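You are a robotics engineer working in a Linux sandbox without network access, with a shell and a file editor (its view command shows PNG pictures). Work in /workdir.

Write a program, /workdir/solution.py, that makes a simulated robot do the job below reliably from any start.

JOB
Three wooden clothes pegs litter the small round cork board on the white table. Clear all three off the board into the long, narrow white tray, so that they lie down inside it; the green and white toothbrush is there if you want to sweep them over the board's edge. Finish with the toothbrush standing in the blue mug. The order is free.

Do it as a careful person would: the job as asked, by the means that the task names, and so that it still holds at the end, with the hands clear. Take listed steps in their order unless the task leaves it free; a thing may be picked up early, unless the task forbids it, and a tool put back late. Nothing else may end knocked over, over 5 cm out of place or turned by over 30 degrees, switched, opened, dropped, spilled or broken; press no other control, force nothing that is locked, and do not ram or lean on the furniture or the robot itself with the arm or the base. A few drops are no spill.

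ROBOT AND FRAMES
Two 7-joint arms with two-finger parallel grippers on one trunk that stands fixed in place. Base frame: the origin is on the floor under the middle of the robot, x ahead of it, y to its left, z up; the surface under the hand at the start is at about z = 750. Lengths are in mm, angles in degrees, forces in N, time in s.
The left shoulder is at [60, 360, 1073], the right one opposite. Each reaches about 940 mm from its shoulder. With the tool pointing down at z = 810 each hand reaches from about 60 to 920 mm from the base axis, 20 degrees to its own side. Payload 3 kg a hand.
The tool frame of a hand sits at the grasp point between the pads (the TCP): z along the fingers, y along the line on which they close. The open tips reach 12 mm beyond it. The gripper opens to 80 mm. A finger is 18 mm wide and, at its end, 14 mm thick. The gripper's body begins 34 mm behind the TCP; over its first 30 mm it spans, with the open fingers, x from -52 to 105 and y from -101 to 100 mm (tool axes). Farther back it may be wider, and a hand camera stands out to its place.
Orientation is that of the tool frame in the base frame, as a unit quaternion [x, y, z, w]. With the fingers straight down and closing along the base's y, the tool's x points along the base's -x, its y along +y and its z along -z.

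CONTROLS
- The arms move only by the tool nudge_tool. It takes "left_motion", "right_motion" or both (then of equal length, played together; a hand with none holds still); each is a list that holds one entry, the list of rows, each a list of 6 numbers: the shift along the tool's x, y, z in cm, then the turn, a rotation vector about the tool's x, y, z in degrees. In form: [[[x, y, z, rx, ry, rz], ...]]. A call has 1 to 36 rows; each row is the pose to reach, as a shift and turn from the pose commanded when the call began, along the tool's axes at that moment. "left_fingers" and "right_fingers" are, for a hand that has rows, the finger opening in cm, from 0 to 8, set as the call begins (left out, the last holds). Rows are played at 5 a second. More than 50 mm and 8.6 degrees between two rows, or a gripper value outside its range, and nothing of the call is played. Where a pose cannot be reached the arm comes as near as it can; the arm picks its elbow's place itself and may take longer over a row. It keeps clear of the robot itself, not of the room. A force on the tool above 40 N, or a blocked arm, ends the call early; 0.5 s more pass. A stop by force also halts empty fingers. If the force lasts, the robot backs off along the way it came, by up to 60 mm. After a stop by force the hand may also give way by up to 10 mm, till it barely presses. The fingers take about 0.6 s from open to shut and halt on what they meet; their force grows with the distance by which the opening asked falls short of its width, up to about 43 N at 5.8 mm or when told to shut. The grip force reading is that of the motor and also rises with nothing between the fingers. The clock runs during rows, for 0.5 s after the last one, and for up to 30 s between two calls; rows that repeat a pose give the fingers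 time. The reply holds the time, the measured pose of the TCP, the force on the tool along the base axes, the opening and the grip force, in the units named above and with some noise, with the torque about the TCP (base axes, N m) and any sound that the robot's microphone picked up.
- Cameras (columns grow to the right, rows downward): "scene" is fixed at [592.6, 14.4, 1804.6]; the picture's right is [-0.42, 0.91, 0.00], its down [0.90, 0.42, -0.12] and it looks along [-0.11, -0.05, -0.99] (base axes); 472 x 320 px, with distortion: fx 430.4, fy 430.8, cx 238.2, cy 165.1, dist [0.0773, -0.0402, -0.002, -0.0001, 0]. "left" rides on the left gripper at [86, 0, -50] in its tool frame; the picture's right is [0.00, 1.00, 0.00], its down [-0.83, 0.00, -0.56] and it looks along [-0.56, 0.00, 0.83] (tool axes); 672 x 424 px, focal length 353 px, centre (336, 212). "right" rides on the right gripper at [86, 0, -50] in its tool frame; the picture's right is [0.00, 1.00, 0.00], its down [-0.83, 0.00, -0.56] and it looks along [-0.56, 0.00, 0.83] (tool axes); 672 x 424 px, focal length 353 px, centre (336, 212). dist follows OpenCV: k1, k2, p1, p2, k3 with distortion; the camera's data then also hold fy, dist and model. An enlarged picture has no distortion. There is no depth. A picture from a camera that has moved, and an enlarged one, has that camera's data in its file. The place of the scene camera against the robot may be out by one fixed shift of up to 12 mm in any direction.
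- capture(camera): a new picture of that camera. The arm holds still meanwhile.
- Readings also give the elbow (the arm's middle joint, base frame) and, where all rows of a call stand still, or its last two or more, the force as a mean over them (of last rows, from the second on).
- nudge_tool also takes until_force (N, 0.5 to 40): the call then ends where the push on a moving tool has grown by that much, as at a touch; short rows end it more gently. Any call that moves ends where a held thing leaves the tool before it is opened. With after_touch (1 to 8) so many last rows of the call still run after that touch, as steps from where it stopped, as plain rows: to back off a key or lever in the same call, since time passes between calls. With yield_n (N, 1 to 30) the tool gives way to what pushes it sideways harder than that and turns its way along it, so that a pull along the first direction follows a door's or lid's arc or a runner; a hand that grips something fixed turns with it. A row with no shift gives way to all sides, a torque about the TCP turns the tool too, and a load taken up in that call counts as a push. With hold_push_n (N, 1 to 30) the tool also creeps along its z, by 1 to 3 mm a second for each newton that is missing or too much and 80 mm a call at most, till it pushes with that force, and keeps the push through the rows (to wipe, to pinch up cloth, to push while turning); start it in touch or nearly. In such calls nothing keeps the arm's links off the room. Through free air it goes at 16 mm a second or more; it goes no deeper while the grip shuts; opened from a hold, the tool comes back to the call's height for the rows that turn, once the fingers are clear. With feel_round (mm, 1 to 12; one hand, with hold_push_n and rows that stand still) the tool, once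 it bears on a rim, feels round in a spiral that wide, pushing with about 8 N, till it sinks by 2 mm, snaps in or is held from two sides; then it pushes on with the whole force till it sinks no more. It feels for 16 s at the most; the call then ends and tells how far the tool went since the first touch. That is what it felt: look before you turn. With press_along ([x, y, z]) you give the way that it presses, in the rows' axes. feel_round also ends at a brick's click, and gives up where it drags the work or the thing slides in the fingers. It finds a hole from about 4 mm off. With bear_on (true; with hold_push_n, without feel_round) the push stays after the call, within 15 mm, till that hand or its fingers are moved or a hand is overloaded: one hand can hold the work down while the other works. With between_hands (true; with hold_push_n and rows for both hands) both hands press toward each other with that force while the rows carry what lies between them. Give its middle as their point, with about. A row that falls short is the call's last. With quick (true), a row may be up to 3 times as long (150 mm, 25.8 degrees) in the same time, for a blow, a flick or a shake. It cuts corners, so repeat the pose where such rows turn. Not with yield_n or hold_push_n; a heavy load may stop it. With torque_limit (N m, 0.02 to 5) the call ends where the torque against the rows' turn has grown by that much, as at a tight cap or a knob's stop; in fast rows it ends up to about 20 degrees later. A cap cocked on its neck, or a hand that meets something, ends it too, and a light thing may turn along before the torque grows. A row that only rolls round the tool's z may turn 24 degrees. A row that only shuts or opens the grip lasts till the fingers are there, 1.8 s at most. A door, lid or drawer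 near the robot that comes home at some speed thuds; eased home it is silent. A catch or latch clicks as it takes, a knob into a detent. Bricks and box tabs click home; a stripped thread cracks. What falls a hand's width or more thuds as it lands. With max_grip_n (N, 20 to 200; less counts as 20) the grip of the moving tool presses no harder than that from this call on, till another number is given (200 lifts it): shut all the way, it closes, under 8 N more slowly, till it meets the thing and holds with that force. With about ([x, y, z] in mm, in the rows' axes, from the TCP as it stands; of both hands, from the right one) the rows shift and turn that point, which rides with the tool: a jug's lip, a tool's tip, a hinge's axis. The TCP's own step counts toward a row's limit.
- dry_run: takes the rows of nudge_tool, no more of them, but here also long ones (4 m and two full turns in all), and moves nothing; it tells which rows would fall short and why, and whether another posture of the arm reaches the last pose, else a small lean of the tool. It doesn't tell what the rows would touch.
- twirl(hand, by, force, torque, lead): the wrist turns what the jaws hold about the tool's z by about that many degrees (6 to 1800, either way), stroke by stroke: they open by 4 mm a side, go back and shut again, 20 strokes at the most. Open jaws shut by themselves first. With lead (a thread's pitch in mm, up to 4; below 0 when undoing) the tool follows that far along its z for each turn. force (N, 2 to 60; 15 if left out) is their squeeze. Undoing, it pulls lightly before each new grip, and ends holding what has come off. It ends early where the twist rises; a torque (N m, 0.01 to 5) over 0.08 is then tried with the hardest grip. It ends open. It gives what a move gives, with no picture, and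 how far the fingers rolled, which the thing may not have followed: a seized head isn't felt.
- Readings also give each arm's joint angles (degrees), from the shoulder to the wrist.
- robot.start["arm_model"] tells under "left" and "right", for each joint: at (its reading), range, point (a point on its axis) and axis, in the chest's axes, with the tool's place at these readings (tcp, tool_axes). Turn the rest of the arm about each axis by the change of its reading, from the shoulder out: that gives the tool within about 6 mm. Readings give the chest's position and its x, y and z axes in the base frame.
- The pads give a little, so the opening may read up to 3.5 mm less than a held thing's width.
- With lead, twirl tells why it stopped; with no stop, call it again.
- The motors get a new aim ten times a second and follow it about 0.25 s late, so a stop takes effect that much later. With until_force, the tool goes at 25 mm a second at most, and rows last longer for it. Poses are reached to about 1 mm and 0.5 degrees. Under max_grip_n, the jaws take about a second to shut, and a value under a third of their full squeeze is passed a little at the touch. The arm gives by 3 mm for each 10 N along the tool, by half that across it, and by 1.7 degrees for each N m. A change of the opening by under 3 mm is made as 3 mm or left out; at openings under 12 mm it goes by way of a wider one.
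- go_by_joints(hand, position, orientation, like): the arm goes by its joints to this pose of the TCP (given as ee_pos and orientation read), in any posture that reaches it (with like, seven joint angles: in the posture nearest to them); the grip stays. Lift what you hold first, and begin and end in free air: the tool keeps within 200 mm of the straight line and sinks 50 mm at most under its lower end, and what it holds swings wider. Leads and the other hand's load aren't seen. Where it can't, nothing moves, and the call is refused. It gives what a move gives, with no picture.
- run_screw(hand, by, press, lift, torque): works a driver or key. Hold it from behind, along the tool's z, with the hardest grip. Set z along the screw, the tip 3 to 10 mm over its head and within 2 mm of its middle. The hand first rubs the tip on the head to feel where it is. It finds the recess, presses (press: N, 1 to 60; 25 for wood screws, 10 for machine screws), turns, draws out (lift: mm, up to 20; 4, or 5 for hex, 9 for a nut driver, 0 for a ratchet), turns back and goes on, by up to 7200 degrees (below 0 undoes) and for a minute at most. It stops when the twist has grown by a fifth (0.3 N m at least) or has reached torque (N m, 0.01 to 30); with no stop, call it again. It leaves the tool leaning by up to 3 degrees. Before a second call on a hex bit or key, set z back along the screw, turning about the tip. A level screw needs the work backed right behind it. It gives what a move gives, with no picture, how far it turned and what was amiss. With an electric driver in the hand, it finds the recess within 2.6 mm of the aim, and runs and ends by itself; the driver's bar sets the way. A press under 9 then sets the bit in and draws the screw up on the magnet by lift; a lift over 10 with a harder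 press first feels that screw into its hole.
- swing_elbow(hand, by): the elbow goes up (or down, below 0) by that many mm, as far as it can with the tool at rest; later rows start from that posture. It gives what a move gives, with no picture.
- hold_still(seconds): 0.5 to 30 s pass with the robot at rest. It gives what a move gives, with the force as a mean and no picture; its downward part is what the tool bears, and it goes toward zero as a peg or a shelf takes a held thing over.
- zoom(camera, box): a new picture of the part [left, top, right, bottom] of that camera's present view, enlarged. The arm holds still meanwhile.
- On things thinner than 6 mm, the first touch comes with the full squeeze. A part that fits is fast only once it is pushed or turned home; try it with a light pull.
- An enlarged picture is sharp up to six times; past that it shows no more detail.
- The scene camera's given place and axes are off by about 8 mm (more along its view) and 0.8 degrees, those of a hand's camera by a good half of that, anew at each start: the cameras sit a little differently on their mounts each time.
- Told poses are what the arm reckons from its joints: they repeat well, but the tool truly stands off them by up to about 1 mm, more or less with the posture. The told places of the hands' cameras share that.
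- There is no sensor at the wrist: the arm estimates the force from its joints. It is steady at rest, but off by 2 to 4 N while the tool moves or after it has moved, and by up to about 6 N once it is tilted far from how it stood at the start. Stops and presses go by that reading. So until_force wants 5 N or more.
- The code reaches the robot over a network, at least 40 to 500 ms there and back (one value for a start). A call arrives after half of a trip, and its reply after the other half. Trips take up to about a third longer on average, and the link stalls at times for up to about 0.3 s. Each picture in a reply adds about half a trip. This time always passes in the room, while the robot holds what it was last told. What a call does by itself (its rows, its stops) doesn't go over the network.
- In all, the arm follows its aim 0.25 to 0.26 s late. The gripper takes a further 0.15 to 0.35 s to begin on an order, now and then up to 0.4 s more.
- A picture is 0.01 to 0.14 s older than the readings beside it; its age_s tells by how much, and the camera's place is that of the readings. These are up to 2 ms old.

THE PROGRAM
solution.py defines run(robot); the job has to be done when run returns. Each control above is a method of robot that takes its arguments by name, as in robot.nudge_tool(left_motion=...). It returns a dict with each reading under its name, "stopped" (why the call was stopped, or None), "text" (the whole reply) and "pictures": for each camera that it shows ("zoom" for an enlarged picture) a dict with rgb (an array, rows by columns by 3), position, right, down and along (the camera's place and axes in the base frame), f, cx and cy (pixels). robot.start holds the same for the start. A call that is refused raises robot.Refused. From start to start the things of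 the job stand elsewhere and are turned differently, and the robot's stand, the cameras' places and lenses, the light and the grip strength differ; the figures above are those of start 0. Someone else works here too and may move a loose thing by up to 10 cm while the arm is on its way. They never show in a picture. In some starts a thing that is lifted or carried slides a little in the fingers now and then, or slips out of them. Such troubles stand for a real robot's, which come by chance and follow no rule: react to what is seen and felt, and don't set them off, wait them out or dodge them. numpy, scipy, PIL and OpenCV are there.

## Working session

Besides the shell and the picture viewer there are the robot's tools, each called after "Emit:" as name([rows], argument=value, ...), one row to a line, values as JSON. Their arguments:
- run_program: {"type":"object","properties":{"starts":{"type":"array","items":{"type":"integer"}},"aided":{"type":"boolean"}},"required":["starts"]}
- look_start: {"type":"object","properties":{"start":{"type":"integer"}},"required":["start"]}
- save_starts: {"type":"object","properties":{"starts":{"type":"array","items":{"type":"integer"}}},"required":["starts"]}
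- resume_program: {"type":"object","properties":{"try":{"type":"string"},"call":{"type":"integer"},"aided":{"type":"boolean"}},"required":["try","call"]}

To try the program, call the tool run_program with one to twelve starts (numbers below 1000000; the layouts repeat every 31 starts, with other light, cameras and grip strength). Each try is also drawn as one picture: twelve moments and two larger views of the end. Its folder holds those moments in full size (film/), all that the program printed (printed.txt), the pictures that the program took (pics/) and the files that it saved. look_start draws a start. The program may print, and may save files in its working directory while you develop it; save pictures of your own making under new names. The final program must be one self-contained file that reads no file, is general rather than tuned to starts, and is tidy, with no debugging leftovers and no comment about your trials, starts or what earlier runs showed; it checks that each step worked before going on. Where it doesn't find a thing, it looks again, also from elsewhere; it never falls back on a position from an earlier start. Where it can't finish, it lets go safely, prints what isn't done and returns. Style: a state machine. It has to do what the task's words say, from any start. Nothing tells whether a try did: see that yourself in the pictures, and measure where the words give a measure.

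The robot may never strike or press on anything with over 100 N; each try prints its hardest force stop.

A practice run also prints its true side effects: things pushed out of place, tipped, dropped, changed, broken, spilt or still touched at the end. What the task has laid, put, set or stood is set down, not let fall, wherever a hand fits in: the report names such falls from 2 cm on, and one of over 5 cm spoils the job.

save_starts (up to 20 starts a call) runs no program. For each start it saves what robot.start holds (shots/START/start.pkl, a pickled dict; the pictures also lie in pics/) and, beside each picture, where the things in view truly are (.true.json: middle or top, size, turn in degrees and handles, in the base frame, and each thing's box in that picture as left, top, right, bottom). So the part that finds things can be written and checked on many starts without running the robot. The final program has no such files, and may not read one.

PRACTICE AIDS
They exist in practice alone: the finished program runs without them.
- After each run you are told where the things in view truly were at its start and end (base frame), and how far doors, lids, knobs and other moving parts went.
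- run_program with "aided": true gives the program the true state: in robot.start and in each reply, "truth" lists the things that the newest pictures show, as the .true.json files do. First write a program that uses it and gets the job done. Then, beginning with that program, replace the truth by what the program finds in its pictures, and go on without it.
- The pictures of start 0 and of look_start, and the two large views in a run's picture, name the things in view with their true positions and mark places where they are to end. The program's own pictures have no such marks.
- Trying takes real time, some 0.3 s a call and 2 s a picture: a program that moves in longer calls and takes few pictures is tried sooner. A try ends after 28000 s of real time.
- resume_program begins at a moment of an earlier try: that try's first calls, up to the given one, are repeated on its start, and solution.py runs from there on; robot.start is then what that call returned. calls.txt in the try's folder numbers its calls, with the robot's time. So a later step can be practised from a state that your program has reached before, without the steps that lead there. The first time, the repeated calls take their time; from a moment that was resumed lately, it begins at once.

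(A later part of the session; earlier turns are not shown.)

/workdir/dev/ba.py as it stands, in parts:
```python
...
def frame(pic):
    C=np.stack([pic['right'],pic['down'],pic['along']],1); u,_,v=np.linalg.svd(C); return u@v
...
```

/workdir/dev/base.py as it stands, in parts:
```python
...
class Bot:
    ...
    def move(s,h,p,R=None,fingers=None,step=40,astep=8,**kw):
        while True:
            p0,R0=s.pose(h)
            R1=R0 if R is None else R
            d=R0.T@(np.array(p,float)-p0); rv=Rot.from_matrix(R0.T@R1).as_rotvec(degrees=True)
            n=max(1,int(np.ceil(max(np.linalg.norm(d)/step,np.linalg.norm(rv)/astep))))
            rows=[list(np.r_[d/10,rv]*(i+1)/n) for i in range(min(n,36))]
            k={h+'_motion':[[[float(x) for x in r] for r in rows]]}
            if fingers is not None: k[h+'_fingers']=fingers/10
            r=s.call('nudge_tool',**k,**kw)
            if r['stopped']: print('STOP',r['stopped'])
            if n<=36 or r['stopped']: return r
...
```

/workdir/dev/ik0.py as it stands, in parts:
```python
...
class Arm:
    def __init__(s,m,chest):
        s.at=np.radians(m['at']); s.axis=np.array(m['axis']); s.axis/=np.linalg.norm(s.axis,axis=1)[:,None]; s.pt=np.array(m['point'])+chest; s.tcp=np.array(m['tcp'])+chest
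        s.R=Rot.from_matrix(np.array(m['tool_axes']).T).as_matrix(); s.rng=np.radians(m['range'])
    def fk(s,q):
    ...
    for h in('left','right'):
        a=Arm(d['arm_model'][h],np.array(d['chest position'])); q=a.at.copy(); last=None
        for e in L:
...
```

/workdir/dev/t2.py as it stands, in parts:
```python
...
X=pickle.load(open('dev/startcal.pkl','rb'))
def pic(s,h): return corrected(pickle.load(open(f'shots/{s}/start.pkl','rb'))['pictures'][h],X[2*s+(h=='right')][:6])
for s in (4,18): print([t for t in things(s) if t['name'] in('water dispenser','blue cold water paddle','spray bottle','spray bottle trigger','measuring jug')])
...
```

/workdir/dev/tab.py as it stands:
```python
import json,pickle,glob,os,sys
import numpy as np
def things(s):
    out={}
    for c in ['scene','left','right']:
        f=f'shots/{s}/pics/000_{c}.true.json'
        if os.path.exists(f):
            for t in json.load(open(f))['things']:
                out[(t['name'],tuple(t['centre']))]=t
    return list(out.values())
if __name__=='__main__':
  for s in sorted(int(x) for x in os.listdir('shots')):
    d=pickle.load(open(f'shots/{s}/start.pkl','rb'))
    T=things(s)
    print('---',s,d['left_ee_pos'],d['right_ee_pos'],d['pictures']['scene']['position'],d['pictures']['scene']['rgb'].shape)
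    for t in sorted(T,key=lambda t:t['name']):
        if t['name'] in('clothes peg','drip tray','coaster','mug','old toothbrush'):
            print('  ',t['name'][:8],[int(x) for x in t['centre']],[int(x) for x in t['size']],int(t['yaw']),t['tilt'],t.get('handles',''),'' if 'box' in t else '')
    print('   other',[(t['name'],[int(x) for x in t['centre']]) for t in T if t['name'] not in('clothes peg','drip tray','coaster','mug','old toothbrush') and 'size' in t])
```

```bash
cd /workdir; ls runs/005_start10/pics | head -12; cat runs/005_start10/pics/$(ls runs/005_start10/pics | grep json | sed -n 4p); echo; head -12 runs/005_start10/calls.txt | cut -c1-200; df -h . | tail -1; python - <<'E'
import pickle
L=pickle.load(open('runs/005_start10/log.pkl','rb'))
for t in L[-1]['truth']: print(t)
print(L[3]['state']['text'])
E
```

```text
000_left.json
000_left.png
000_right.json
000_right.png
000_scene.json
000_scene.png
005_left.json
005_left.png
010_left.json
010_left.png
019_left.json
019_left.png
{"position": [681.3, 210.4, 899.7], "right": [0.9986, 0.0523, 0.0014], "down": [0.0424, -0.8253, 0.5631], "along": [0.0306, -0.5623, -0.8264], "f": 353.4, "cx": 336.0, "cy": 212.0, "age_s": 0.138}
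1 3.1 s nudge_tool
2 6.2 s nudge_tool
3 7.2 s nudge_tool
4 7.6 s capture
5 10.9 s nudge_tool
6 12.9 s nudge_tool
7 14.3 s nudge_tool
8 14.9 s capture
9 17.1 s nudge_tool
10 19.0 s nudge_tool
11 21.8 s nudge_tool
12 23.4 s nudge_tool
/dev/vda        252G  1.7G   80G   3% /
{'name': 'clothes peg', 'centre': [570.0, 159.0, 758.0], 'size': [72.0, 12.0, 10.0], 'yaw': -172.0, 'tilt': 0, 'foot_top_z': [753.0, 763.0]}
{'name': 'drip tray', 'centre': [597.0, 151.0, 761.0], 'size': [227.0, 74.0, 23.0], 'yaw': -176.0, 'tilt': 0, 'foot_top_z': [750.0, 773.0]}
{'name': 'clothes peg', 'centre': [571.0, 129.0, 758.0], 'size': [72.0, 12.0, 10.0], 'yaw': -176.0, 'tilt': 0, 'foot_top_z': [753.0, 763.0]}
{'name': 'clothes peg', 'centre': [572.0, 143.0, 758.0], 'size': [72.0, 12.0, 10.0], 'yaw': -174.0, 'tilt': 0, 'foot_top_z': [753.0, 763.0]}
{'name': 'old toothbrush', 'centre': [386.0, -125.0, 758.0], 'size': [190.0, 15.0, 17.0], 'yaw': 77.0, 'tilt': 11, 'foot_top_z': [749.0, 768.0], 'handles': [[377.0, -162.0, 754.0]]}
{'name': 'mug', 'centre': [594.0, -135.0, 797.0], 'size': [116.0, 78.0, 95.0], 'yaw': 165.0, 'tilt': 0, 'foot_top_z': [750.0, 845.0], 'handles': [[542.0, -121.0, 805.0]]}
{'name': 'spray bottle trigger', 'centre': [538.0, -358.0, 975.0], 'handles': [[532.0, -355.0, 970.0]], 'moves': 'turns', 'axis': [-0.34, -0.94, 0.0], 'pivot': [542.0, -359.0, 998.0], 'now': -0.0, 'shut_open': [0.0, 20.0]}
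{'name': 'spray bottle', 'centre': [573.0, -370.0, 885.0], 'size': [111.0, 58.0, 270.0], 'yaw': -20.0, 'tilt': 0, 'foot_top_z': [750.0, 1020.0]}
{'name': 'coaster', 'centre': [686.0, 146.0, 776.0], 'size': [100.0, 100.0, 6.0], 'yaw': -177.0, 'tilt': 0, 'foot_top_z': [773.0, 779.0]}
{'name': 'measuring jug', 'centre': [577.0, -525.0, 822.0], 'size': [173.0, 120.0, 145.0], 'yaw': -90.0, 'tilt': 0, 'foot_top_z': [750.0, 895.0], 'handles': [[577.0, -605.0, 830.0]]}
time: 29.9
left_ee_pos: [683.0, 152.2, 849.6]
left_orientation: [0.688, 0.726, 0.002, 0.001]
left_contact_force: [1.0, 1.4, 2.0]
left_wrist_torque: [-0.19, 0.01, -0.04]
left_width: 77.3
left_grasp_force: 0.0
left_joint angles: [7.5, 35.6, 12.0, 102.6, -10.5, 42.7, -61.9]
left_elbow: [305.0, 310.0, 1283.0]
right_ee_pos: [400.7, -379.7, 1199.8]
right_orientation: [0.001, 1.0, 0.0, 0.0]
right_contact_force: [1.6, -1.0, -0.7]
right_wrist_torque: [0.21, 0.23, -0.08]
right_width: 80.1
right_grasp_force: 0.1
right_joint angles: [3.9, -39.8, -5.3, 136.2, -3.4, 83.5, 0.3]
right_elbow: [-77.9, -376.9, 1367.9]
left joints allow a turn about the tool's z of: [170.0, -220.0]
chest position: [-0.1, -0.0, 1073.1]
chest axes: [[1.0, 0.0, 0.0], [0.0, 1.0, 0.0], [0.0, 0.0, 1.0]]
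```

```bash
mkdir -p /workdir/src; cd /workdir; cat > src/a_core.py <<'E'
"""Clear the clothes pegs off the cork board into the tray and stand the toothbrush in the mug.

Lengths are in mm and angles in degrees, in the base frame. A pose is [x, y, z, yaw, pitch, roll]
of a tool: with all angles zero the fingers point down and the hand's camera is on the robot's
side; a positive pitch raises the camera's side.
"""
from collections import Counter, namedtuple
from enum import Enum, auto
from itertools import product

import cv2
import numpy as np
from scipy import ndimage
from scipy.optimize import minimize
from scipy.spatial.transform import Rotation

# Sizes of the things, and the heights at which they rest.
TABLE = 750.0
TRAY_FLOOR, TRAY_RIM, TRAY_HALF_LENGTH, TRAY_HALF_WIDTH = 753.0, 773.0, 110.0, 35.0
BOARD_TOP, BOARD_RADIUS = 779.0, 50.0
PEG_COUNT, PEG_SIZE = 3, np.array([72.0, 12.4, 10.0])
MUG_FLOOR, MUG_RIM, MUG_RADIUS, MUG_HANDLE_REACH = 758.0, 845.0, 39.0, 77.0
BRUSH_HALF_LENGTH, BRUSH_AXIS = 95.0, 754.5

# The hand, in its tool frame.
DOWN = np.diag([-1.0, 1.0, -1.0])
CAMERA_AT = np.array([86.4, 0.0, -50.0])
CAMERA_AXES = np.array([[0, 1, 0], [-0.8268, 0, -0.5625], [-0.5625, 0, 0.8268]]).T
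CAMERA_DOWN_PITCH = 34.0
WIDE_OPEN = 80.0
UP = np.array([0.0, 0.0, 1.0, 0.0, 0.0, 0.0])

ROOM_TO_TRAVEL, ROOM_TO_WORK = 15.0, 3.0
TOUCH_FORCE = 7.0


# ---------------------------------------------------------------- geometry

def wrap(angle, middle=0.0):
    """The same angle within half a turn of middle."""
    return (angle - middle + 180.0) % 360.0 - 180.0 + middle


def heading(yaw):
    """Level unit vector(s) at that yaw."""
    a = np.radians(yaw)
    return np.stack([np.cos(a), np.sin(a), np.zeros_like(a)], -1)


def bearing(vector):
    return np.degrees(np.arctan2(vector[..., 1], vector[..., 0]))


def turned(yaw, pitch=0.0, roll=0.0):
    """Rotation matrix (or matrices) from yaw, pitch and roll."""
    angles = np.stack(np.broadcast_arrays(yaw, pitch, roll), -1)
    return Rotation.from_euler('ZYX', angles, degrees=True).as_matrix()


def tool_axes(pose):
    return turned(pose[..., 3], pose[..., 4], pose[..., 5]) @ DOWN


def pose_of(position, axes):
    return np.r_[position, Rotation.from_matrix(axes @ DOWN).as_euler('ZYX', degrees=True)]


def placed(points, pose):
    """Points of the tool frame in the base frame, for one pose or many."""
    return points @ np.swapaxes(tool_axes(pose), -1, -2) + pose[..., None, :3]


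def grid(*values):
    return np.array(list(product(*values)), float)


def balls(radius, xs, ys, zs):
    return grid(xs, ys, zs, [radius])


def steps(way, step=40.0, turn=7.0):
    """Closely spaced poses along a list of poses, with a short rest at each corner."""
    poses = []
    for a, b in zip(way[:-1], way[1:]):
        count = max(np.linalg.norm((b - a)[:3]) / step, np.abs((b - a)[3:]).sum() / turn, 1.0)
        poses.extend(np.linspace(a, b, int(np.ceil(count)) + 1))
    return np.array(poses[1:])


HAND_BALLS = np.concatenate([
    balls(8, [-14, 14], np.linspace(-94, 94, 13), [-42, -70, -102]),
    balls(9, [-43], [-10, 10], [-52, -75]),
    balls(11, [81, 97], [-9, 9], [-52, -72]),
    balls(14, [38, 60], [0], [-84]),
    balls(46, [0], [0], [-140, -180, -225]),
    balls(32, [-45, 45], [-45, 45], [-125])])


def finger_points(opening):
    """Points on the tips and edges of both fingers."""
    tip = grid(np.linspace(-8.8, 8.8, 6), np.linspace(0, 14, 5), [12])
    flanks = [(x, y, z) for x in (-8.8, 0, 8.8)
              for z, thickness in ((5, 14), (-2, 14), (-8, 14), (-16, 20), (-25, 26))
              for y in (0, thickness)]
    finger = np.r_[tip, flanks] + [0, opening / 2, 0]
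    return np.r_[finger, finger * [1, -1, 1]]


class Bar:
    """A long thing: its middle, the yaw of its x axis and how far that axis rises."""

    def __init__(self, centre, yaw, rise=0.0):
        self.centre, self.yaw, self.rise = np.array(centre, float), float(yaw), float(rise)
        self.axes = turned(self.yaw, -self.rise)

    def points(self, own):
        """Points of its own frame in the base frame."""
        return np.asarray(own, float) @ self.axes.T + self.centre

    def own(self, points):
        return (points - self.centre) @ self.axes


class Tray(Bar):
    """The tray. In its frame the straight wall is on the +y side and the bowed one on the -y side."""

    def __init__(self, x, y, yaw):
        super().__init__([x, y, 0.0], yaw)

    @staticmethod
    def bow(x):
        return 0.0019 * x ** 2 - TRAY_HALF_WIDTH

    def depth(self, points):
        """How far points lie inside the line of the rim."""
        x, y, _ = np.moveaxis(self.own(points), -1, 0)
        return np.minimum.reduce([TRAY_HALF_LENGTH - np.abs(x), TRAY_HALF_WIDTH - y, y - self.bow(x)])

    def height(self, points):
        depth = self.depth(points)
        return np.where(depth < -2, TABLE, np.interp(depth, [1.5, 5.0], [TRAY_RIM, TRAY_FLOOR]))


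Mug = namedtuple('Mug', 'centre handle_yaw')
# An upright box with rounded corners; a low one is something that the fingers work in and around.
Solid = namedtuple('Solid', 'x y yaw half_x half_y radius bottom top low', defaults=(False,))


def distance_to(solids, spheres):
    """The gap between each sphere (x, y, z, radius) and the nearest solid."""
    nearest = np.full(spheres.shape[:-1], np.inf)
    for s in solids:
        cos, sin, _ = heading(s.yaw)
        dx, dy = spheres[..., 0] - s.x, spheres[..., 1] - s.y
        a, b = np.abs(dx * cos + dy * sin) - s.half_x, np.abs(dy * cos - dx * sin) - s.half_y
        side = np.hypot(np.maximum(a, 0), np.maximum(b, 0)) + np.minimum(np.maximum(a, b), 0) - s.radius
        over = np.maximum(s.bottom - spheres[..., 2], spheres[..., 2] - s.top)
        gap = np.hypot(np.maximum(side, 0), np.maximum(over, 0)) + np.minimum(np.maximum(side, over), 0)
        nearest = np.minimum(nearest, gap)
    return nearest - spheres[..., 3]


# ---------------------------------------------------------------- the arms

class Arm:
    """One arm: its kinematics, its latest readings, its moves and its camera."""

    def __init__(self, robot, side):
        self.robot, self.side = robot, side
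        model = robot.start['arm_model'][side]
        chest, chest_axes = np.array(robot.start['chest position']), np.array(robot.start['chest axes'])
        self.zero, self.limits = np.radians(model['at']), np.radians(model['range'])
        self.axes = np.array(model['axis']) @ chest_axes
        self.axes /= np.linalg.norm(self.axes, axis=1, keepdims=True)
        self.pivots = np.array(model['point']) @ chest_axes + chest
        self.tcp = np.array(model['tcp']) @ chest_axes + chest
        self.tool = Rotation.from_matrix((np.array(model['tool_axes']) @ chest_axes).T).as_matrix()
        self.shoulder = self.pivots[0]
        self.free_roll = np.sign(self.axes[6, 2]) * np.mean(model['range'][6])
        self.rest = np.array([400.0, np.sign(self.shoulder[1]) * 380.0, 1200.0, 0.0, 0.0, 0.0])
        self.pose = np.zeros(6)
        self.read(robot.start)
        self.camera_error = calibrate(robot.start['pictures'][side], self.width)

    def read(self, reply):
        axes = Rotation.from_quat(reply[self.side + '_orientation']).as_matrix()
        pose = pose_of(reply[self.side + '_ee_pos'], axes)
        pose[3] = wrap(pose[3], self.pose[3])
        self.pose = pose
        self.joints = np.radians(reply[self.side + '_joint angles'])
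        self.width = reply[self.side + '_width']

    def easy_yaw(self, position):
        """The yaw that leaves the wrist the most roll either way at that place."""
        return bearing(position[..., :3] - self.shoulder) + self.free_roll

    def unwound(self, pose):
        """The same pose with its yaw counted so that the wrist can roll there."""
        return np.r_[pose[:3], wrap(pose[3], self.easy_yaw(pose)), pose[4:]]

    def chain(self, joints):
        """The tool's position and axes, and each joint's axis and pivot."""
        turns = Rotation.from_rotvec(self.axes * (joints - self.zero)[:, None]).as_matrix()
        turn, shift, axes, pivots = np.eye(3), np.zeros(3), [], []
        for axis, pivot, own_turn in zip(self.axes, self.pivots, turns):
            axes.append(turn @ axis)
            pivots.append(turn @ pivot + shift)
            turn = turn @ own_turn
            shift = pivots[-1] - turn @ pivot
        return turn @ self.tcp + shift, turn @ self.tool, np.array(axes), np.array(pivots)

    def follow(self, joints, poses):
        """The joint angles along these poses, or None if one nears a limit or the wrist straightens."""
        low, high = self.limits[:, 0] + np.radians(7), self.limits[:, 1] - np.radians(7)
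        low[3], low[5] = np.radians(25), np.radians(10)
        low, high = np.minimum(low, joints - 0.02), np.maximum(high, joints + 0.02)
        track = []
        for pose, wanted in zip(poses, tool_axes(poses)):
            for _ in range(2):
                tcp, tool, axes, pivots = self.chain(joints)
                jacobian = np.r_[np.cross(axes, tcp - pivots).T / 300, axes.T]
                error = np.r_[(pose[:3] - tcp) / 300, Rotation.from_matrix(wanted @ tool.T).as_rotvec()]
                change = jacobian.T @ np.linalg.solve(jacobian @ jacobian.T + 1e-4 * np.eye(6), error)
                joints = joints + change
            if np.abs(change).max() > 0.05 or (joints < low).any() or (joints > high).any():
                return None
            track.append(joints)
        return track

    def link_balls(self, joints):
        """Spheres that enclose the arm from the shoulder to the wrist."""
        _, _, axes, pivots = self.chain(joints)
        wrist = pivots[4]
        thick = np.r_[np.linspace(pivots[0], pivots[2], 4), np.linspace(pivots[3], wrist, 7)]
        thin = [wrist + 45 * axes[5], wrist - 45 * axes[5]]
        return np.r_[np.c_[thick, np.full(11, 70.0)], np.c_[thin, [45.0, 45.0]]]

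    def solids(self):
        """The arm as it stands, as obstacles for the other one."""
        hand = np.r_[balls(65, [0], [-70, 0, 70], [-45]), balls(70, [0], [0], [-140, -220]),
                     balls(50, [88], [0], [-60])]
        hand[:, :3] = placed(hand[:, :3], self.pose)
        return [Solid(x, y, 0, 0, 0, r, z - r, z + r)
                for x, y, z, r in np.r_[hand, self.link_balls(self.joints)]]

    def move(self, *way, opening=None, step=40.0, **options):
        """Move through these poses; returns why the move was stopped early, or None."""
        if opening is not None:
            options[self.side + '_fingers'] = float(opening) / 10
        poses = steps([self.pose, *way], step)
        while len(poses):
            axes = tool_axes(self.pose)
            turns = Rotation.from_matrix(axes.T @ tool_axes(poses[:36])).as_rotvec(degrees=True)
            count = int(np.argmax(np.r_[np.linalg.norm(turns, axis=1) > 160, True]))
            rows = np.c_[(poses[:count, :3] - self.pose[:3]) @ axes / 10, turns[:count]]
            reply = self.robot.nudge_tool(**{self.side + '_motion': [rows.tolist()]}, **options)
            self.read(reply)
            if reply['stopped']:
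                return reply['stopped']
            poses = poses[count:]
        return None

    def feel(self, *way, step=5.0):
        """Move slowly through these poses until something is touched; tells whether it was."""
        return self.move(*way, step=step, until_force=TOUCH_FORCE) is not None

    def grip(self, opening):
        """Set the fingers and wait for them."""
        self.move(self.pose, self.pose, opening=opening)

    def near(self, pose, slack=4.0):
        miss = pose - self.pose
        return np.linalg.norm(miss[:3]) < slack and np.abs(miss[3:]).max() < slack

    def look(self):
        return View(self.robot.capture(camera=self.side)['pictures'][self.side], self.camera_error)


# A move to goal with the fingers that far open and the spheres of load in hand. A leg of work
# goes straight and lets the fingers near the low things; any other may take a way round.
Leg = namedtuple('Leg', 'goal opening work load', defaults=(False, None))


class Room:
    """What is known of the things around the robot, and the ways that keep clear of them."""

    def __init__(self, arms):
        self.arms = arms
        self.tray = self.board = self.mug = self.brush = None
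        self.pegs = []
        self.bystanders = [Solid(0, 0, 0, 110, 360, 20, 0, 1100)]

    def solids(self, arm=None):
        """Everything that this arm must keep clear of."""
        solids = [Solid(600, 0, 0, 2000, 2000, 0, 0, TABLE, True), *self.bystanders]
        for other in self.arms:
            if arm is not None and other is not arm:
                solids += other.solids()
        if self.tray is not None:
            solids.append(Solid(*self.tray.centre[:2], self.tray.yaw, 105, 29, 8, 0, TRAY_RIM, True))
        if self.board is not None:
            solids.append(Solid(*self.board[:2], 0, 0, 0, BOARD_RADIUS, 0, BOARD_TOP, True))
        for peg in self.pegs:
            top = peg.centre[2] + 6 + 36 * abs(peg.axes[2, 0])
            solids.append(Solid(*peg.centre[:2], peg.yaw, 36, 6, 0, 0, top, True))
        if self.brush is not None:
            for x, y, z in self.brush.points(grid(np.linspace(-85, 85, 8), [0], [3])):
                solids.append(Solid(x, y, 0, 0, 0, 12, 0, z + 9, True))
        if self.mug is not None:
            centre, yaw = self.mug
            solids.append(Solid(*centre[:2], 0, 0, 0, MUG_RADIUS, 0, MUG_RIM))
            solids.append(Solid(*(centre + 50 * heading(yaw))[:2], yaw, 17, 3, 11, 0, MUG_RIM - 10))
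        return solids

    def clearance(self, arm, poses, leg):
        """The least gap between the hand (with its load) and anything else, at each pose."""
        solids = self.solids(arm)
        slim = finger_points(leg.opening)[::3]
        slim = np.c_[slim, np.zeros(len(slim))]
        if leg.load is not None:
            slim = np.r_[slim, leg.load]
        gaps = []
        for spheres, obstacles in ((HAND_BALLS, solids),
                                   (slim, [s for s in solids if not (leg.work and s.low)])):
            points = placed(spheres[:, :3], poses)
            radii = np.broadcast_to(spheres[:, 3:], (*points.shape[:-1], 1))
            gaps.append(distance_to(obstacles, np.concatenate([points, radii], -1)).min(-1))
        return np.minimum(*gaps)

    @staticmethod
    def ways(arm, start, leg):
        """Ways from start to the leg's goal, the shortest first."""
        goal = leg.goal
        yield [goal]
        if leg.work:
            return
        least = max(start[2], goal[2])
        for height in [least] + [z for z in (900, 980, 1060, 1140, 1230) if z > least + 20]:
            out, back = start + UP * (height - start[2]), goal + UP * (height - goal[2])
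            yield [out, back, goal]
            yield [out, np.r_[back[:3], out[3:]], back, goal]
            yield [out, np.r_[out[:3], back[3:]], back, goal]
            middle = (out + back) / 2
            yield [out, np.r_[(middle[:2] + arm.rest[:2] * [1, 0.3]) / 2, middle[2:4], 15, 0], back, goal]

    def route(self, arm, leg, start=None, joints=None):
        """A clear way for this leg and the joint angles at its end, or None."""
        if start is None:
            start, joints = arm.pose, arm.joints
        at_start, at_goal = self.clearance(arm, np.array([start, leg.goal]), leg)
        if at_goal < ROOM_TO_WORK:
            return None
        wanted = min(ROOM_TO_WORK if leg.work else ROOM_TO_TRAVEL, at_start - 1, at_goal - 1)
        best, best_gap = None, min(ROOM_TO_WORK, at_start - 1) - 1e-6
        for way in self.ways(arm, start, leg):
            poses = steps([start, *way], 25.0)
            gap = self.clearance(arm, poses, leg).min()
            track = arm.follow(joints, poses) if gap > best_gap else None
            if track is None:
                continue
            links = np.array([arm.link_balls(q)[4:] for q in track])
            gap = min(gap, distance_to(self.solids(arm), links).min())
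            if gap > best_gap:
                best, best_gap = (way, track[-1]), gap
            if gap >= wanted:
                break
        return best

    def feasible(self, arm, legs):
        """Whether the arm can make these legs one after the other."""
        if any(self.clearance(arm, leg.goal, leg) < ROOM_TO_WORK for leg in legs):
            return False
        pose, joints = arm.pose, arm.joints
        for leg in legs:
            found = self.route(arm, leg, pose, joints)
            if found is None:
                return False
            pose, joints = leg.goal, found[1]
        return True


class Relief:
    """A map of heights about a place, a little widened: how low fingers and pegs can go."""
    REACH = 320

    def __init__(self, room, middle, without=None):
        self.corner = np.round(middle[:2]) - self.REACH
        x, y = np.mgrid[:2 * self.REACH, :2 * self.REACH] + self.corner[:, None, None]
        points = np.stack([x, y, np.zeros_like(x)], -1)
        fixed = np.full(x.shape, TABLE)
        if room.tray is not None:
            fixed = room.tray.height(points)
            fixed[np.hypot(x - room.board[0], y - room.board[1]) < BOARD_RADIUS] = BOARD_TOP
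        self.fixed = ndimage.grey_dilation(fixed, footprint=np.hypot(*np.mgrid[-2:3, -2:3]) <= 2)
        self.all = self.fixed.copy()
        for peg in room.pegs:
            if peg is not without:
                top = peg.points(grid(np.arange(-37, 37.1, 0.5), np.arange(-7, 7.1, 0.5), [5]))
                np.maximum.at(self.all, self.cells(top), top[:, 2])

    def cells(self, points):
        cells = np.clip(np.rint(points[..., :2] - self.corner).astype(int), 0, 2 * self.REACH - 1)
        return cells[..., 0], cells[..., 1]

    def lift(self, points, pegs=True):
        """How far each set of points must rise to be clear (below zero: how far it could sink)."""
        return ((self.all if pegs else self.fixed)[self.cells(points)] - points[..., 2]).max(-1)
E
cat > src/b_camera.py <<'E'


# ---------------------------------------------------------------- the hand cameras

# The outline of a finger pad as its camera sees it: x, y from the pad's face, and z.
PAD_OUTLINE = np.array([
    (8.9, -0.1, 10.3), (9.2, 9.3, 10.2), (9.5, 9.2, -5.1), (9.1, 7.8, -5.6), (-7.1, 7.6, -5.7),
    (-7.7, -0.3, -5.2), (-8.5, 0.0, 1.6), (-4.9, 0.1, 1.9), (-8.5, 0.0, 6.2), (-8.9, 0.2, 8.6),
    (-6.7, -0.1, 11.4), (-2.5, -0.1, 12.8), (2.3, 0.3, 11.0), (3.0, 0.0, 12.6), (6.3, -0.2, 12.2)])


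def sample(image, pixels, outside=np.nan):
    """The image's values at pixels (column, row), interpolated."""
    return ndimage.map_coordinates(image, [pixels[..., 1], pixels[..., 0]], order=1, cval=outside)


def calibrate(picture, opening):
    """The shift and turn of a hand camera on its mount, from where it sees the open pads."""
    grey = cv2.GaussianBlur(picture['rgb'].astype(np.float32).mean(2), (0, 0), 0.7) + 20
    points, ahead, sides = [], [], []
    for side in (-1, 1):
        corners = (PAD_OUTLINE + [0, opening / 2, 0]) * [1, side, 1]
        for a, b in zip(corners, np.roll(corners, -1, 0)):
            count = int(np.linalg.norm(b - a))
            if count >= 3:
                points.extend(np.linspace(a, b, count + 1)[1:-1])
                ahead.extend(np.linspace(a, b, count + 1)[2:])
                sides.extend([side] * (count - 1))
    points, ahead = ((np.array(p) - CAMERA_AT) @ CAMERA_AXES for p in (points, ahead))

    def pixels(seen):
        return seen[..., :2] / seen[..., 2:] * picture['f'] + [picture['cx'] - 0.5, picture['cy'] - 0.5]

    def outline(error):
        return pixels((points - error[:3]) @ Rotation.from_rotvec(error[3:], degrees=True).as_matrix())

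    tangents = pixels(ahead) - pixels(points)
    outward = tangents[:, ::-1] * [1, -1] * (np.array(sides) / np.linalg.norm(tangents, axis=1))[:, None]
    shifts = grid(np.arange(-10, 10.1, 0.6), np.arange(-10, 10.1, 0.6), np.arange(-21, 21.1, 1.5))
    at, out = pixels(points[::3] - shifts[:, None]), 3 * outward[::3]
    contrast = np.clip(np.log(sample(grey, at + out) / sample(grey, at - out)), -0.4, 0.4)
    error = np.r_[shifts[np.nan_to_num(contrast, nan=0.1).mean(1).argmax()], 0, 0, 0]
    usual = np.array([8, 8, 12, 0.3, 0.3, 0.3])
    for reach in (5, 3, 2, 2):
        at, offsets = outline(error), np.arange(-reach, reach + 0.01, 0.25)
        line, out = at[:, None] + offsets[:, None] * outward[:, None], 0.75 * outward[:, None]
        edge = np.nan_to_num(sample(grey, line + out) - sample(grey, line - out))
        found = (edge.max(1) > 6) & (edge.argmax(1) % (len(offsets) - 1) > 0)
        peak = np.clip(edge - 0.7 * edge.max(1, keepdims=True), 0, None) + 1e-9
        miss = (peak * offsets).sum(1) / peak.sum(1)
        slopes = np.stack([((outline(error + d) - at) * outward).sum(1) for d in 1e-3 * np.eye(6)], 1) * 1e3
        weight = found / np.hypot(1, 3 * miss / reach)
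        error = error + np.linalg.lstsq(np.r_[slopes * weight[:, None], np.diag(1 / usual)],
                                        np.r_[miss * weight, -error / usual], rcond=None)[0]
    return error if (found & (np.abs(miss) < 1)).mean() > 0.4 else np.zeros(6)


class View:
    """A picture of a hand camera, with the camera's corrected place."""

    def __init__(self, picture, error):
        told = Rotation.from_matrix(np.stack([picture[k] for k in ('right', 'down', 'along')], 1))
        self.position = np.array(picture['position']) + told.apply(error[:3])
        self.axes = (told * Rotation.from_rotvec(error[3:], degrees=True)).as_matrix()
        self.focal, self.middle = picture['f'], np.array([picture['cx'], picture['cy']]) - 0.5
        self.rgb = picture['rgb'].astype(np.float32)

    def pixels(self, points):
        seen = (points - self.position) @ self.axes
        return seen[..., :2] / np.maximum(seen[..., 2:], 1.0) * self.focal + self.middle

    def on_level(self, pixels, z):
        """Where the rays through these pixels meet the level z."""
        rays = np.concatenate([(pixels - self.middle) / self.focal, np.ones_like(pixels[..., :1])], -1)
        rays = rays @ self.axes.T
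        return self.position + rays * (z - self.position[2]) / np.minimum(rays[..., 2:], -1e-3)


def view_pose(target, distance, yaw, pitch=CAMERA_DOWN_PITCH):
    """The pose from which the hand camera has target in the middle of what the fingers leave free."""
    pose = np.array([0.0, 0.0, 0.0, yaw, pitch, 0.0])
    pose[:3] = target - tool_axes(pose) @ (CAMERA_AT + CAMERA_AXES @ [0, -0.12 * distance, distance])
    return pose
E
```

```text
(no output)
```

```bash
cd /workdir; cat > src/d_plan.py <<'E'


# ---------------------------------------------------------------- choosing grasps and places

# How a peg is held: the tool's place and axes in the peg's frame, the opening before the grasp,
# the width gripped, and how far the fingers slide along the peg from beyond its end.
Hold = namedtuple('Hold', 'at axes opening width slide cost')
PegPlan = namedtuple('PegPlan', 'peg hold hover entry grasp lifted over down fall')
BrushPlan = namedtuple('BrushPlan', 'opening hover grasp lifted')
StandPlan = namedtuple('StandPlan', 'look above down back')
RELEASE_GAP, BRUSH_RELEASE = 6.0, 26.0


def lowest_point(axes, opening):
    return (finger_points(opening) @ axes[2]).min()


def pinch_point(pitch):
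    """The middle of the part of the pads that meets a thin, lying thing."""
    return np.array([-np.clip(pitch / 5, -6, 6), 0.0, 9.0])


def awkwardness(arm, pose):
    return (abs(pose[3] - arm.easy_yaw(pose)) / 90) ** 2


def peg_holds():
    """All ways to hold a peg: by its two ends, across it, or across one end coming from beyond it."""
    ways = [(90, 0, WIDE_OPEN, PEG_SIZE[0], 0, 0.0)]
    ways += [(0, at, 20.0, PEG_SIZE[1], 0, 8 + abs(at) / 30) for at in (0, -12, 12, -24, 24, -33, 33)]
    ways += [(0, at, 20.0, PEG_SIZE[1], np.sign(at) * 17, 14.0) for at in (-33, 33)]
    for (yaw, at, opening, width, slide, cost), flip, pitch in product(ways, (0, 180), (0, 15, -15, 28)):
        axes = turned(yaw + flip, pitch) @ DOWN
        position = [at, 0, 0] - axes @ pinch_point(pitch)
        position[2] = 2 - PEG_SIZE[2] / 2 - lowest_point(axes, opening)
        yield Hold(position, axes, opening, width, slide, cost + abs(pitch) / 6)


def peg_grasp(arm, relief, peg, hold):
    """The poses at which the fingers come down and shut, or None if they would find no room."""
    grasp = arm.unwound(pose_of(peg.points(hold.at), peg.axes @ hold.axes))
    entry = grasp + np.r_[hold.slide * peg.axes[:, 0], 0, 0, 0]
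    fingers = finger_points(hold.opening)
    lift = 1 + max(relief.lift(placed(fingers, entry)),
                   relief.lift(placed(np.r_[fingers, finger_points(hold.width)], grasp), pegs=not hold.slide))
    if lift > 3 or max(abs(grasp[4]), abs(grasp[5])) > 50:
        return None
    return entry + UP * max(lift, 0), grasp + UP * max(lift, 0)


def peg_places(room, relief, hold):
    """Where a peg so held can be laid flat in the tray, the best first: (tool pose, fall, cost)."""
    tray = room.tray
    x, y, skew, flip = grid(np.arange(-66, 67, 4), np.arange(-24, 25), (0, -2, 2, -4, 4, -8, 8, -15, 15), (0, 180)).T
    spots = np.c_[tray.points(np.c_[x, y, np.full(len(x), TRAY_FLOOR + PEG_SIZE[2] / 2)]), tray.yaw + skew + flip]
    cost = 0.4 * (24 - y) + 0.2 * np.abs(skew) + 0.03 * np.abs(x)

    def at_spots(points):
        return points @ np.swapaxes(turned(spots[:, 3]), 1, 2) + spots[:, None, :3]

    underside = at_spots(grid(np.linspace(-36, 36, 11), [-6.2, 0, 6.2], [-PEG_SIZE[2] / 2]))
    free = (relief.lift(underside) < 0.5) & (tray.depth(underside).min(1) > 0)
    spots, cost = spots[free], cost[free]
    if not free.any():
        return np.zeros((0, 6)), cost, cost
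    fingers = np.r_[finger_points(hold.width), finger_points(hold.width + RELEASE_GAP)] @ hold.axes.T + hold.at
    fall = np.maximum(relief.lift(at_spots(fingers)) + 0.5, 0)
    poses = np.c_[at_spots(hold.at[None])[:, 0], np.tile(pose_of(hold.at, hold.axes)[3:], (len(spots), 1))]
    poses[:, 2] += fall
    poses[:, 3] += spots[:, 3]
    order = [i for i in np.argsort(cost + fall) if fall[i] < 19]
    return poses[order], fall[order], (cost + fall)[order]


def plan_peg(room, arm, pegs):
    """How this arm best takes one of these pegs and lays it in the tray, or None."""
    options = []
    for rank, peg in enumerate(pegs):
        relief, tray_relief = Relief(room, peg.centre, peg), Relief(room, room.tray.centre, peg)
        for hold in peg_holds():
            poses = peg_grasp(arm, relief, peg, hold)
            if poses and room.clearance(arm, poses[1], Leg(poses[1], hold.opening, True)) > ROOM_TO_WORK:
                cost = hold.cost + 0.1 * rank + awkwardness(arm, poses[1])
                options.append((cost, peg, hold, *poses, tray_relief))
    best, best_cost = None, np.inf
    for cost, peg, hold, entry, grasp, relief in sorted(options, key=lambda o: o[0])[:24]:
        if cost >= best_cost - (best.fall if best and best.fall < 10 else 0) - 1e-6:
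            break
        downs, falls, _ = (a[:600] for a in peg_places(room, relief, hold))
        if not len(downs):
            continue
        released = hold.width + RELEASE_GAP
        downs[:, 3] = wrap(downs[:, 3], arm.easy_yaw(downs))
        usable = np.flatnonzero(room.clearance(arm, downs, Leg(None, released, True)) > ROOM_TO_WORK + 1)
        turns = np.abs(downs[usable, 3] - grasp[3])
        for group in (usable[turns < 90], usable[turns >= 90]):
            if not len(group) or cost + falls[group[0]] >= best_cost:
                continue
            down, fall = downs[group[0]], falls[group[0]]
            height = relief.all.max() + 6 + PEG_SIZE[2] / 2 + hold.at[2]
            over, lifted = down + UP * (height - down[2]), grasp + UP * max(height - grasp[2], 10)
            plan = PegPlan(peg, hold, entry + UP * 55, entry, grasp, lifted, over, down, fall)
            legs = [Leg(plan.hover, hold.opening), Leg(entry, hold.opening, True), Leg(grasp, hold.opening, True),
                    Leg(lifted, hold.width, True), Leg(over, hold.width), Leg(down, released, True)]
            if room.feasible(arm, legs):
                best, best_cost = plan, cost + fall
                break
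    return best


def held_brush(brush, pose):
    """The brush in the frame of a tool at this pose."""
    axes = tool_axes(pose)
    along = brush.axes[:, 0] @ axes
    return Bar((brush.centre - pose[:3]) @ axes, 180.0, np.degrees(np.arctan2(along[2], -along[0])))


def brush_balls(held):
    return np.c_[held.points(grid(np.linspace(-88, 88, 12), [0], [0])), np.full(12, 7.0)]


def brush_grasps(room, arm, brush, ways):
    """Grasps of the lying brush that leave the hand room, the best first: (BrushPlan, brush in hand).

    ways lists (place along the brush, pitch, twist against the brush, shift aside, cost). Shutting
    fingers swing and slide the brush in line with themselves."""
    relief, options = Relief(room, brush.centre), []
    for along, pitch, twist, aside, cost in ways:
        skew = np.radians(wrap(2 * twist) / 2)
        opening = max(2 * (abs(aside) + 9 * abs(np.tan(skew)) + 7 / np.cos(skew) + 9), 40)
        axes = turned(brush.yaw + twist, pitch) @ DOWN
        spot = brush.points([along, 0, 0])
        position = spot + axes @ ([0, aside, 0] - pinch_point(pitch))
        position[2] = max(spot[2] - BRUSH_AXIS, 0) + TABLE + 1 - lowest_point(axes, opening)
        grasp = arm.unwound(pose_of(position, axes))
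        if opening > WIDE_OPEN or relief.lift(placed(np.r_[finger_points(opening), finger_points(10)], grasp)) > 0:
            continue
        lined_up = Bar([0, 0, 0], brush.yaw + np.degrees(skew), brush.rise)
        lined_up.centre = spot + aside * axes[:, 1] - along * lined_up.axes[:, 0]
        options.append((cost + awkwardness(arm, grasp), opening, grasp, held_brush(lined_up, grasp)))
    if options:
        gaps = room.clearance(arm, np.array([o[2] for o in options]), Leg(None, 60.0, True))
        for i in np.argsort([o[0] + max(0, 7 - gap) for o, gap in zip(options, gaps)]):
            _, opening, grasp, held = options[i]
            if gaps[i] > ROOM_TO_WORK:
                yield BrushPlan(opening, grasp + UP * 60, grasp, grasp + UP * 30), held


def pick_legs(plan, held):
    return [Leg(plan.hover, plan.opening), Leg(plan.grasp, plan.opening, True), Leg(plan.lifted, 10.0, True)]


def stand_plans(room, arm, held):
    """Ways to stand the held brush in the mug, handle down and leaning towards the rim, the best first."""
    foot, options = held.points([-BRUSH_HALF_LENGTH, 0, 0]), []
    for yaw, lean in product(np.arange(0, 360, 15.0), (20, 14, 26)):
        down = np.array([*room.mug.centre[:2], MUG_FLOOR, yaw, lean - held.rise - 90, 0])
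        reach = MUG_RADIUS - 12 - (MUG_RIM - MUG_FLOOR) * np.tan(np.radians(lean))
        down[:3] += reach * heading(yaw) - tool_axes(down) @ foot
        down = arm.unwound(down)
        gap = room.clearance(arm, down, Leg(down, BRUSH_RELEASE, True))
        if gap > ROOM_TO_WORK:
            above = down + UP * (MUG_RIM - MUG_FLOOR + 20)
            look = above - np.r_[120 * heading(yaw), 0, 0, 0]
            back = down + np.r_[-70 * tool_axes(down)[:, 2], 0, 0, 0]
            facing = abs(wrap(yaw - bearing(down - np.r_[arm.shoulder, 0, 0, 0])))
            cost = abs(facing - 75) / 45 + awkwardness(arm, down) + abs(lean - 20) / 6 + max(0, 8 - gap)
            options.append((cost, StandPlan(look, above, down, back)))
    return [plan for _, plan in sorted(options, key=lambda o: o[0])]


def stand_legs(plan, held):
    load = brush_balls(held)
    return [Leg(plan.look, 10.0, False, load), Leg(plan.above, 10.0, False, load),
            Leg(plan.down, BRUSH_RELEASE, True), Leg(plan.back, BRUSH_RELEASE, True)]


def plan_brush(room, arm, brush):
    """A grasp by the neck after which this arm can stand the brush in the mug, or None."""
    ways = [(along, pitch, twist, aside, abs(along - 25) / 8 + abs(pitch - 28) / 6 + abs(twist) / 6 + abs(aside) / 4)
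            for along, pitch, twist, aside in product((25, 38), (28, 18), (0, -15, 15, -30, 30, -45, 45), (0, -12, 12, -22, 22))]
    tries = 0
    for plan, held in brush_grasps(room, arm, brush, ways):
        tries += 1
        if tries > 40:
            break
        if room.feasible(arm, pick_legs(plan, held)):
            tries += 12
            if any(room.feasible(arm, pick_legs(plan, held) + stand_legs(stand, held))
                   for stand in stand_plans(room, arm, held)[:16]):
                return plan, held
    return None
E
cat > dev/lib.py <<'E'
import os; os.environ['OMP_NUM_THREADS']='1'; os.environ['OPENBLAS_NUM_THREADS']='1'
import glob,pickle,sys,time,json
sys.path.insert(0,'/workdir/dev')
for _f in sorted(glob.glob('/workdir/src/*.py')): exec(compile(open(_f).read(),_f,'exec'),globals())
exec(open('/workdir/dev/truth.py').read(),globals())
np.set_printoptions(suppress=True,linewidth=200,precision=1)
E
cat > dev/truth.py <<'E'
def named(T,n): return [t for t in T if t['name']==n]
def t_mug(T):
    m=named(T,'mug')[0]; c=np.array(m['centre'],float); d=(np.array(m['handles'][0])-c)*[1,1,0]; y=bearing(d)
    return Mug((c-19*heading(y))*[1,1,0],float(y))
def t_brush(T):
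    t=named(T,'old toothbrush')[0]; return Bar([*t['centre'][:2],BRUSH_AXIS],t['yaw'])
def t_fill(room,T):
    if named(T,'drip tray'):
        t=named(T,'drip tray')[0]; room.tray=Tray(*t['centre'][:2],t['yaw']); room.tray=Tray(*room.tray.points([0,.5,0])[:2],t['yaw'])
    if named(T,'coaster'): room.board=np.r_[named(T,'coaster')[0]['centre'][:2],BOARD_TOP]
    if named(T,'clothes peg'): room.pegs=[Bar(t['centre'],t['yaw']) for t in named(T,'clothes peg')]
    if named(T,'mug'): room.mug=t_mug(T)
    if named(T,'old toothbrush'): room.brush=t_brush(T)
def t_fixed(room,T):
    b=named(T,'spray bottle')[0]['centre']; room.bystanders.append(Solid(b[0],b[1],-20,30,4,33,0,1028))
    room.bystanders.append(Solid(b[0]+5,b[1]-129,0,0,0,70,0,903))
    p=named(T,'blue cold water paddle'); p=p[0]['centre'] if p else [850,348]
    room.bystanders.append(Solid(p[0]+140,p[1]+49,0,146,141,10,0,1145)); room.bystanders.append(Solid(p[0]-15,p[1]+50,0,20,65,18,890,1040))
    room.bystanders.append(Solid(600,p[1]-1000-500,0,2000,500,10,0,3000))
E
cat > dev/fake.py <<'E'
from lib import *
from tab import things
class Fake:
    def __init__(s,n):
        s.start=pickle.load(open(f'/workdir/shots/{n}/start.pkl','rb'))
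def setup(n):
    global calibrate
    import lib; lib.calibrate=lambda *a: np.zeros(6)
    r=Fake(n); arms=[Arm(r,'left'),Arm(r,'right')]; room=Room(arms); T=things(n)
    if n+31<40: T+= [t for t in things(n+31) if 'paddle' in t['name']]
    t_fill(room,T); t_fixed(room,T)
    for a in arms: go(room,a,Leg(a.rest,80))
    return arms,room
def go(room,a,leg):
    f=room.route(a,leg); assert f is not None,('no route',a.pose,leg.goal); a.pose=leg.goal.copy(); a.joints=f[1]; return f[0]
if __name__=='__main__':
  for n in [int(x) for x in sys.argv[1:]] or range(31):
    arms,room=setup(n); a=min(arms,key=lambda a:np.linalg.norm(a.shoulder[:2]-room.board[:2])); out=f'{n} {a.side[0]} '; t=time.time()
    todo=sorted(room.pegs,key=lambda p:-room.tray.own(p.centre)[1])
    while todo:
        p=plan_peg(room,a,todo)
        if p is None: out+='NONE'; break
        R=tool_axes(p.down)@p.hold.axes.T; c=p.down[:3]-R@p.hold.at; c[2]=758; new=Bar(c,bearing(R[:,0]))
        go(room,a,Leg(p.hover,80))
        todo.remove(p.peg); room.pegs.remove(p.peg); room.pegs.append(new); o=room.tray.own(c)
        out+=f'[w{p.hold.width:.0f} s{p.hold.slide:.0f} y{p.grasp[3]:.0f} p{p.grasp[4]:.0f} ({o[0]:.0f},{o[1]:.0f},{wrap(2*(new.yaw-room.tray.yaw))/2:.0f}) f{p.fall:.0f}] '
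    out+=f'{time.time()-t:.1f}s | '; go(room,a,Leg(a.rest,80)); brush=room.brush; room.brush=None
    for a in arms[::-1]:
        t=time.time(); r=plan_brush(room,a,brush)
        out+=f'{a.side[0]} '+('NONE' if r is None else f'tw{wrap(r[0].grasp[3]-brush.yaw):.0f} p{r[0].grasp[4]:.0f} o{r[0].opening:.0f}')+f' {time.time()-t:.1f}s '
    print(out,flush=True)
E
timeout 550 python dev/fake.py
```

```text
0 l [w72 s0 y-3 p0 (22,19,0) f0] [w72 s0 y-3 p0 (26,4,2) f0] [w72 s0 y-3 p0 (14,-13,2) f4] 2.3s | r tw45 p28 o80 0.5s l tw45 p28 o80 4.5s 
1 l [w72 s0 y-3 p0 (22,19,0) f0] [w72 s0 y-3 p0 (26,4,2) f0] [w72 s0 y-3 p0 (14,-13,2) f4] 2.1s | r tw-30 p28 o69 3.7s l NONE 8.4s 
2 l [w72 s0 y-1 p0 (18,19,-0) f0] [w72 s0 y-1 p0 (18,2,-0) f0] [w72 s0 y-1 p0 (18,-13,2) f8] 2.1s | r NONE 1.4s l tw-15 p18 o61 1.8s 
3 l [w72 s0 y-58 p0 (18,19,-0) f0] [w72 s0 y-58 p0 (18,2,-0) f0] [w72 s0 y-58 p0 (22,-14,4) f6] 2.1s | r tw0 p28 o40 0.3s l tw0 p28 o40 0.3s 
4 r [w72 s0 y117 p0 (18,19,-0) f0] [w72 s0 y117 p0 (18,2,0) f0] [w72 s0 y117 p0 (22,-14,4) f6] 1.9s | r tw30 p28 o69 0.4s l NONE 1.0s 
5 l [w72 s0 y-97 p0 (22,19,0) f0] [w72 s0 y-97 p0 (18,3,-2) f0] [w72 s0 y-97 p0 (22,-14,4) f7] 2.0s | r tw45 p28 o56 5.1s l tw0 p28 o40 0.6s 
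6 l [w72 s0 y-25 p0 (18,19,0) f0] [w72 s0 y-25 p0 (18,2,-0) f0] [w72 s0 y-25 p0 (14,-14,2) f8] 2.0s | r tw0 p28 o40 0.6s l NONE 9.9s Traceback (most recent call last):
  File "/workdir/dev/fake.py", line 18, in <module>
    arms,room=setup(n); a=min(arms,key=lambda a:np.linalg.norm(a.shoulder[:2]-room.board[:2])); out=f'{n} {a.side[0]} '; t=time.time()
                          ~~~^^^^^^^^^^^^^^^^^^^^^^^^^^^^^^^^^^^^^^^^^^^^^^^^^^^^^^^^^^^^^^^^^
  File "/workdir/dev/fake.py", line 18, in <lambda>
    arms,room=setup(n); a=min(arms,key=lambda a:np.linalg.norm(a.shoulder[:2]-room.board[:2])); out=f'{n} {a.side[0]} '; t=time.time()
                                                                              ~~~~~~~~~~^^^^
TypeError: 'NoneType' object is not subscriptable
```

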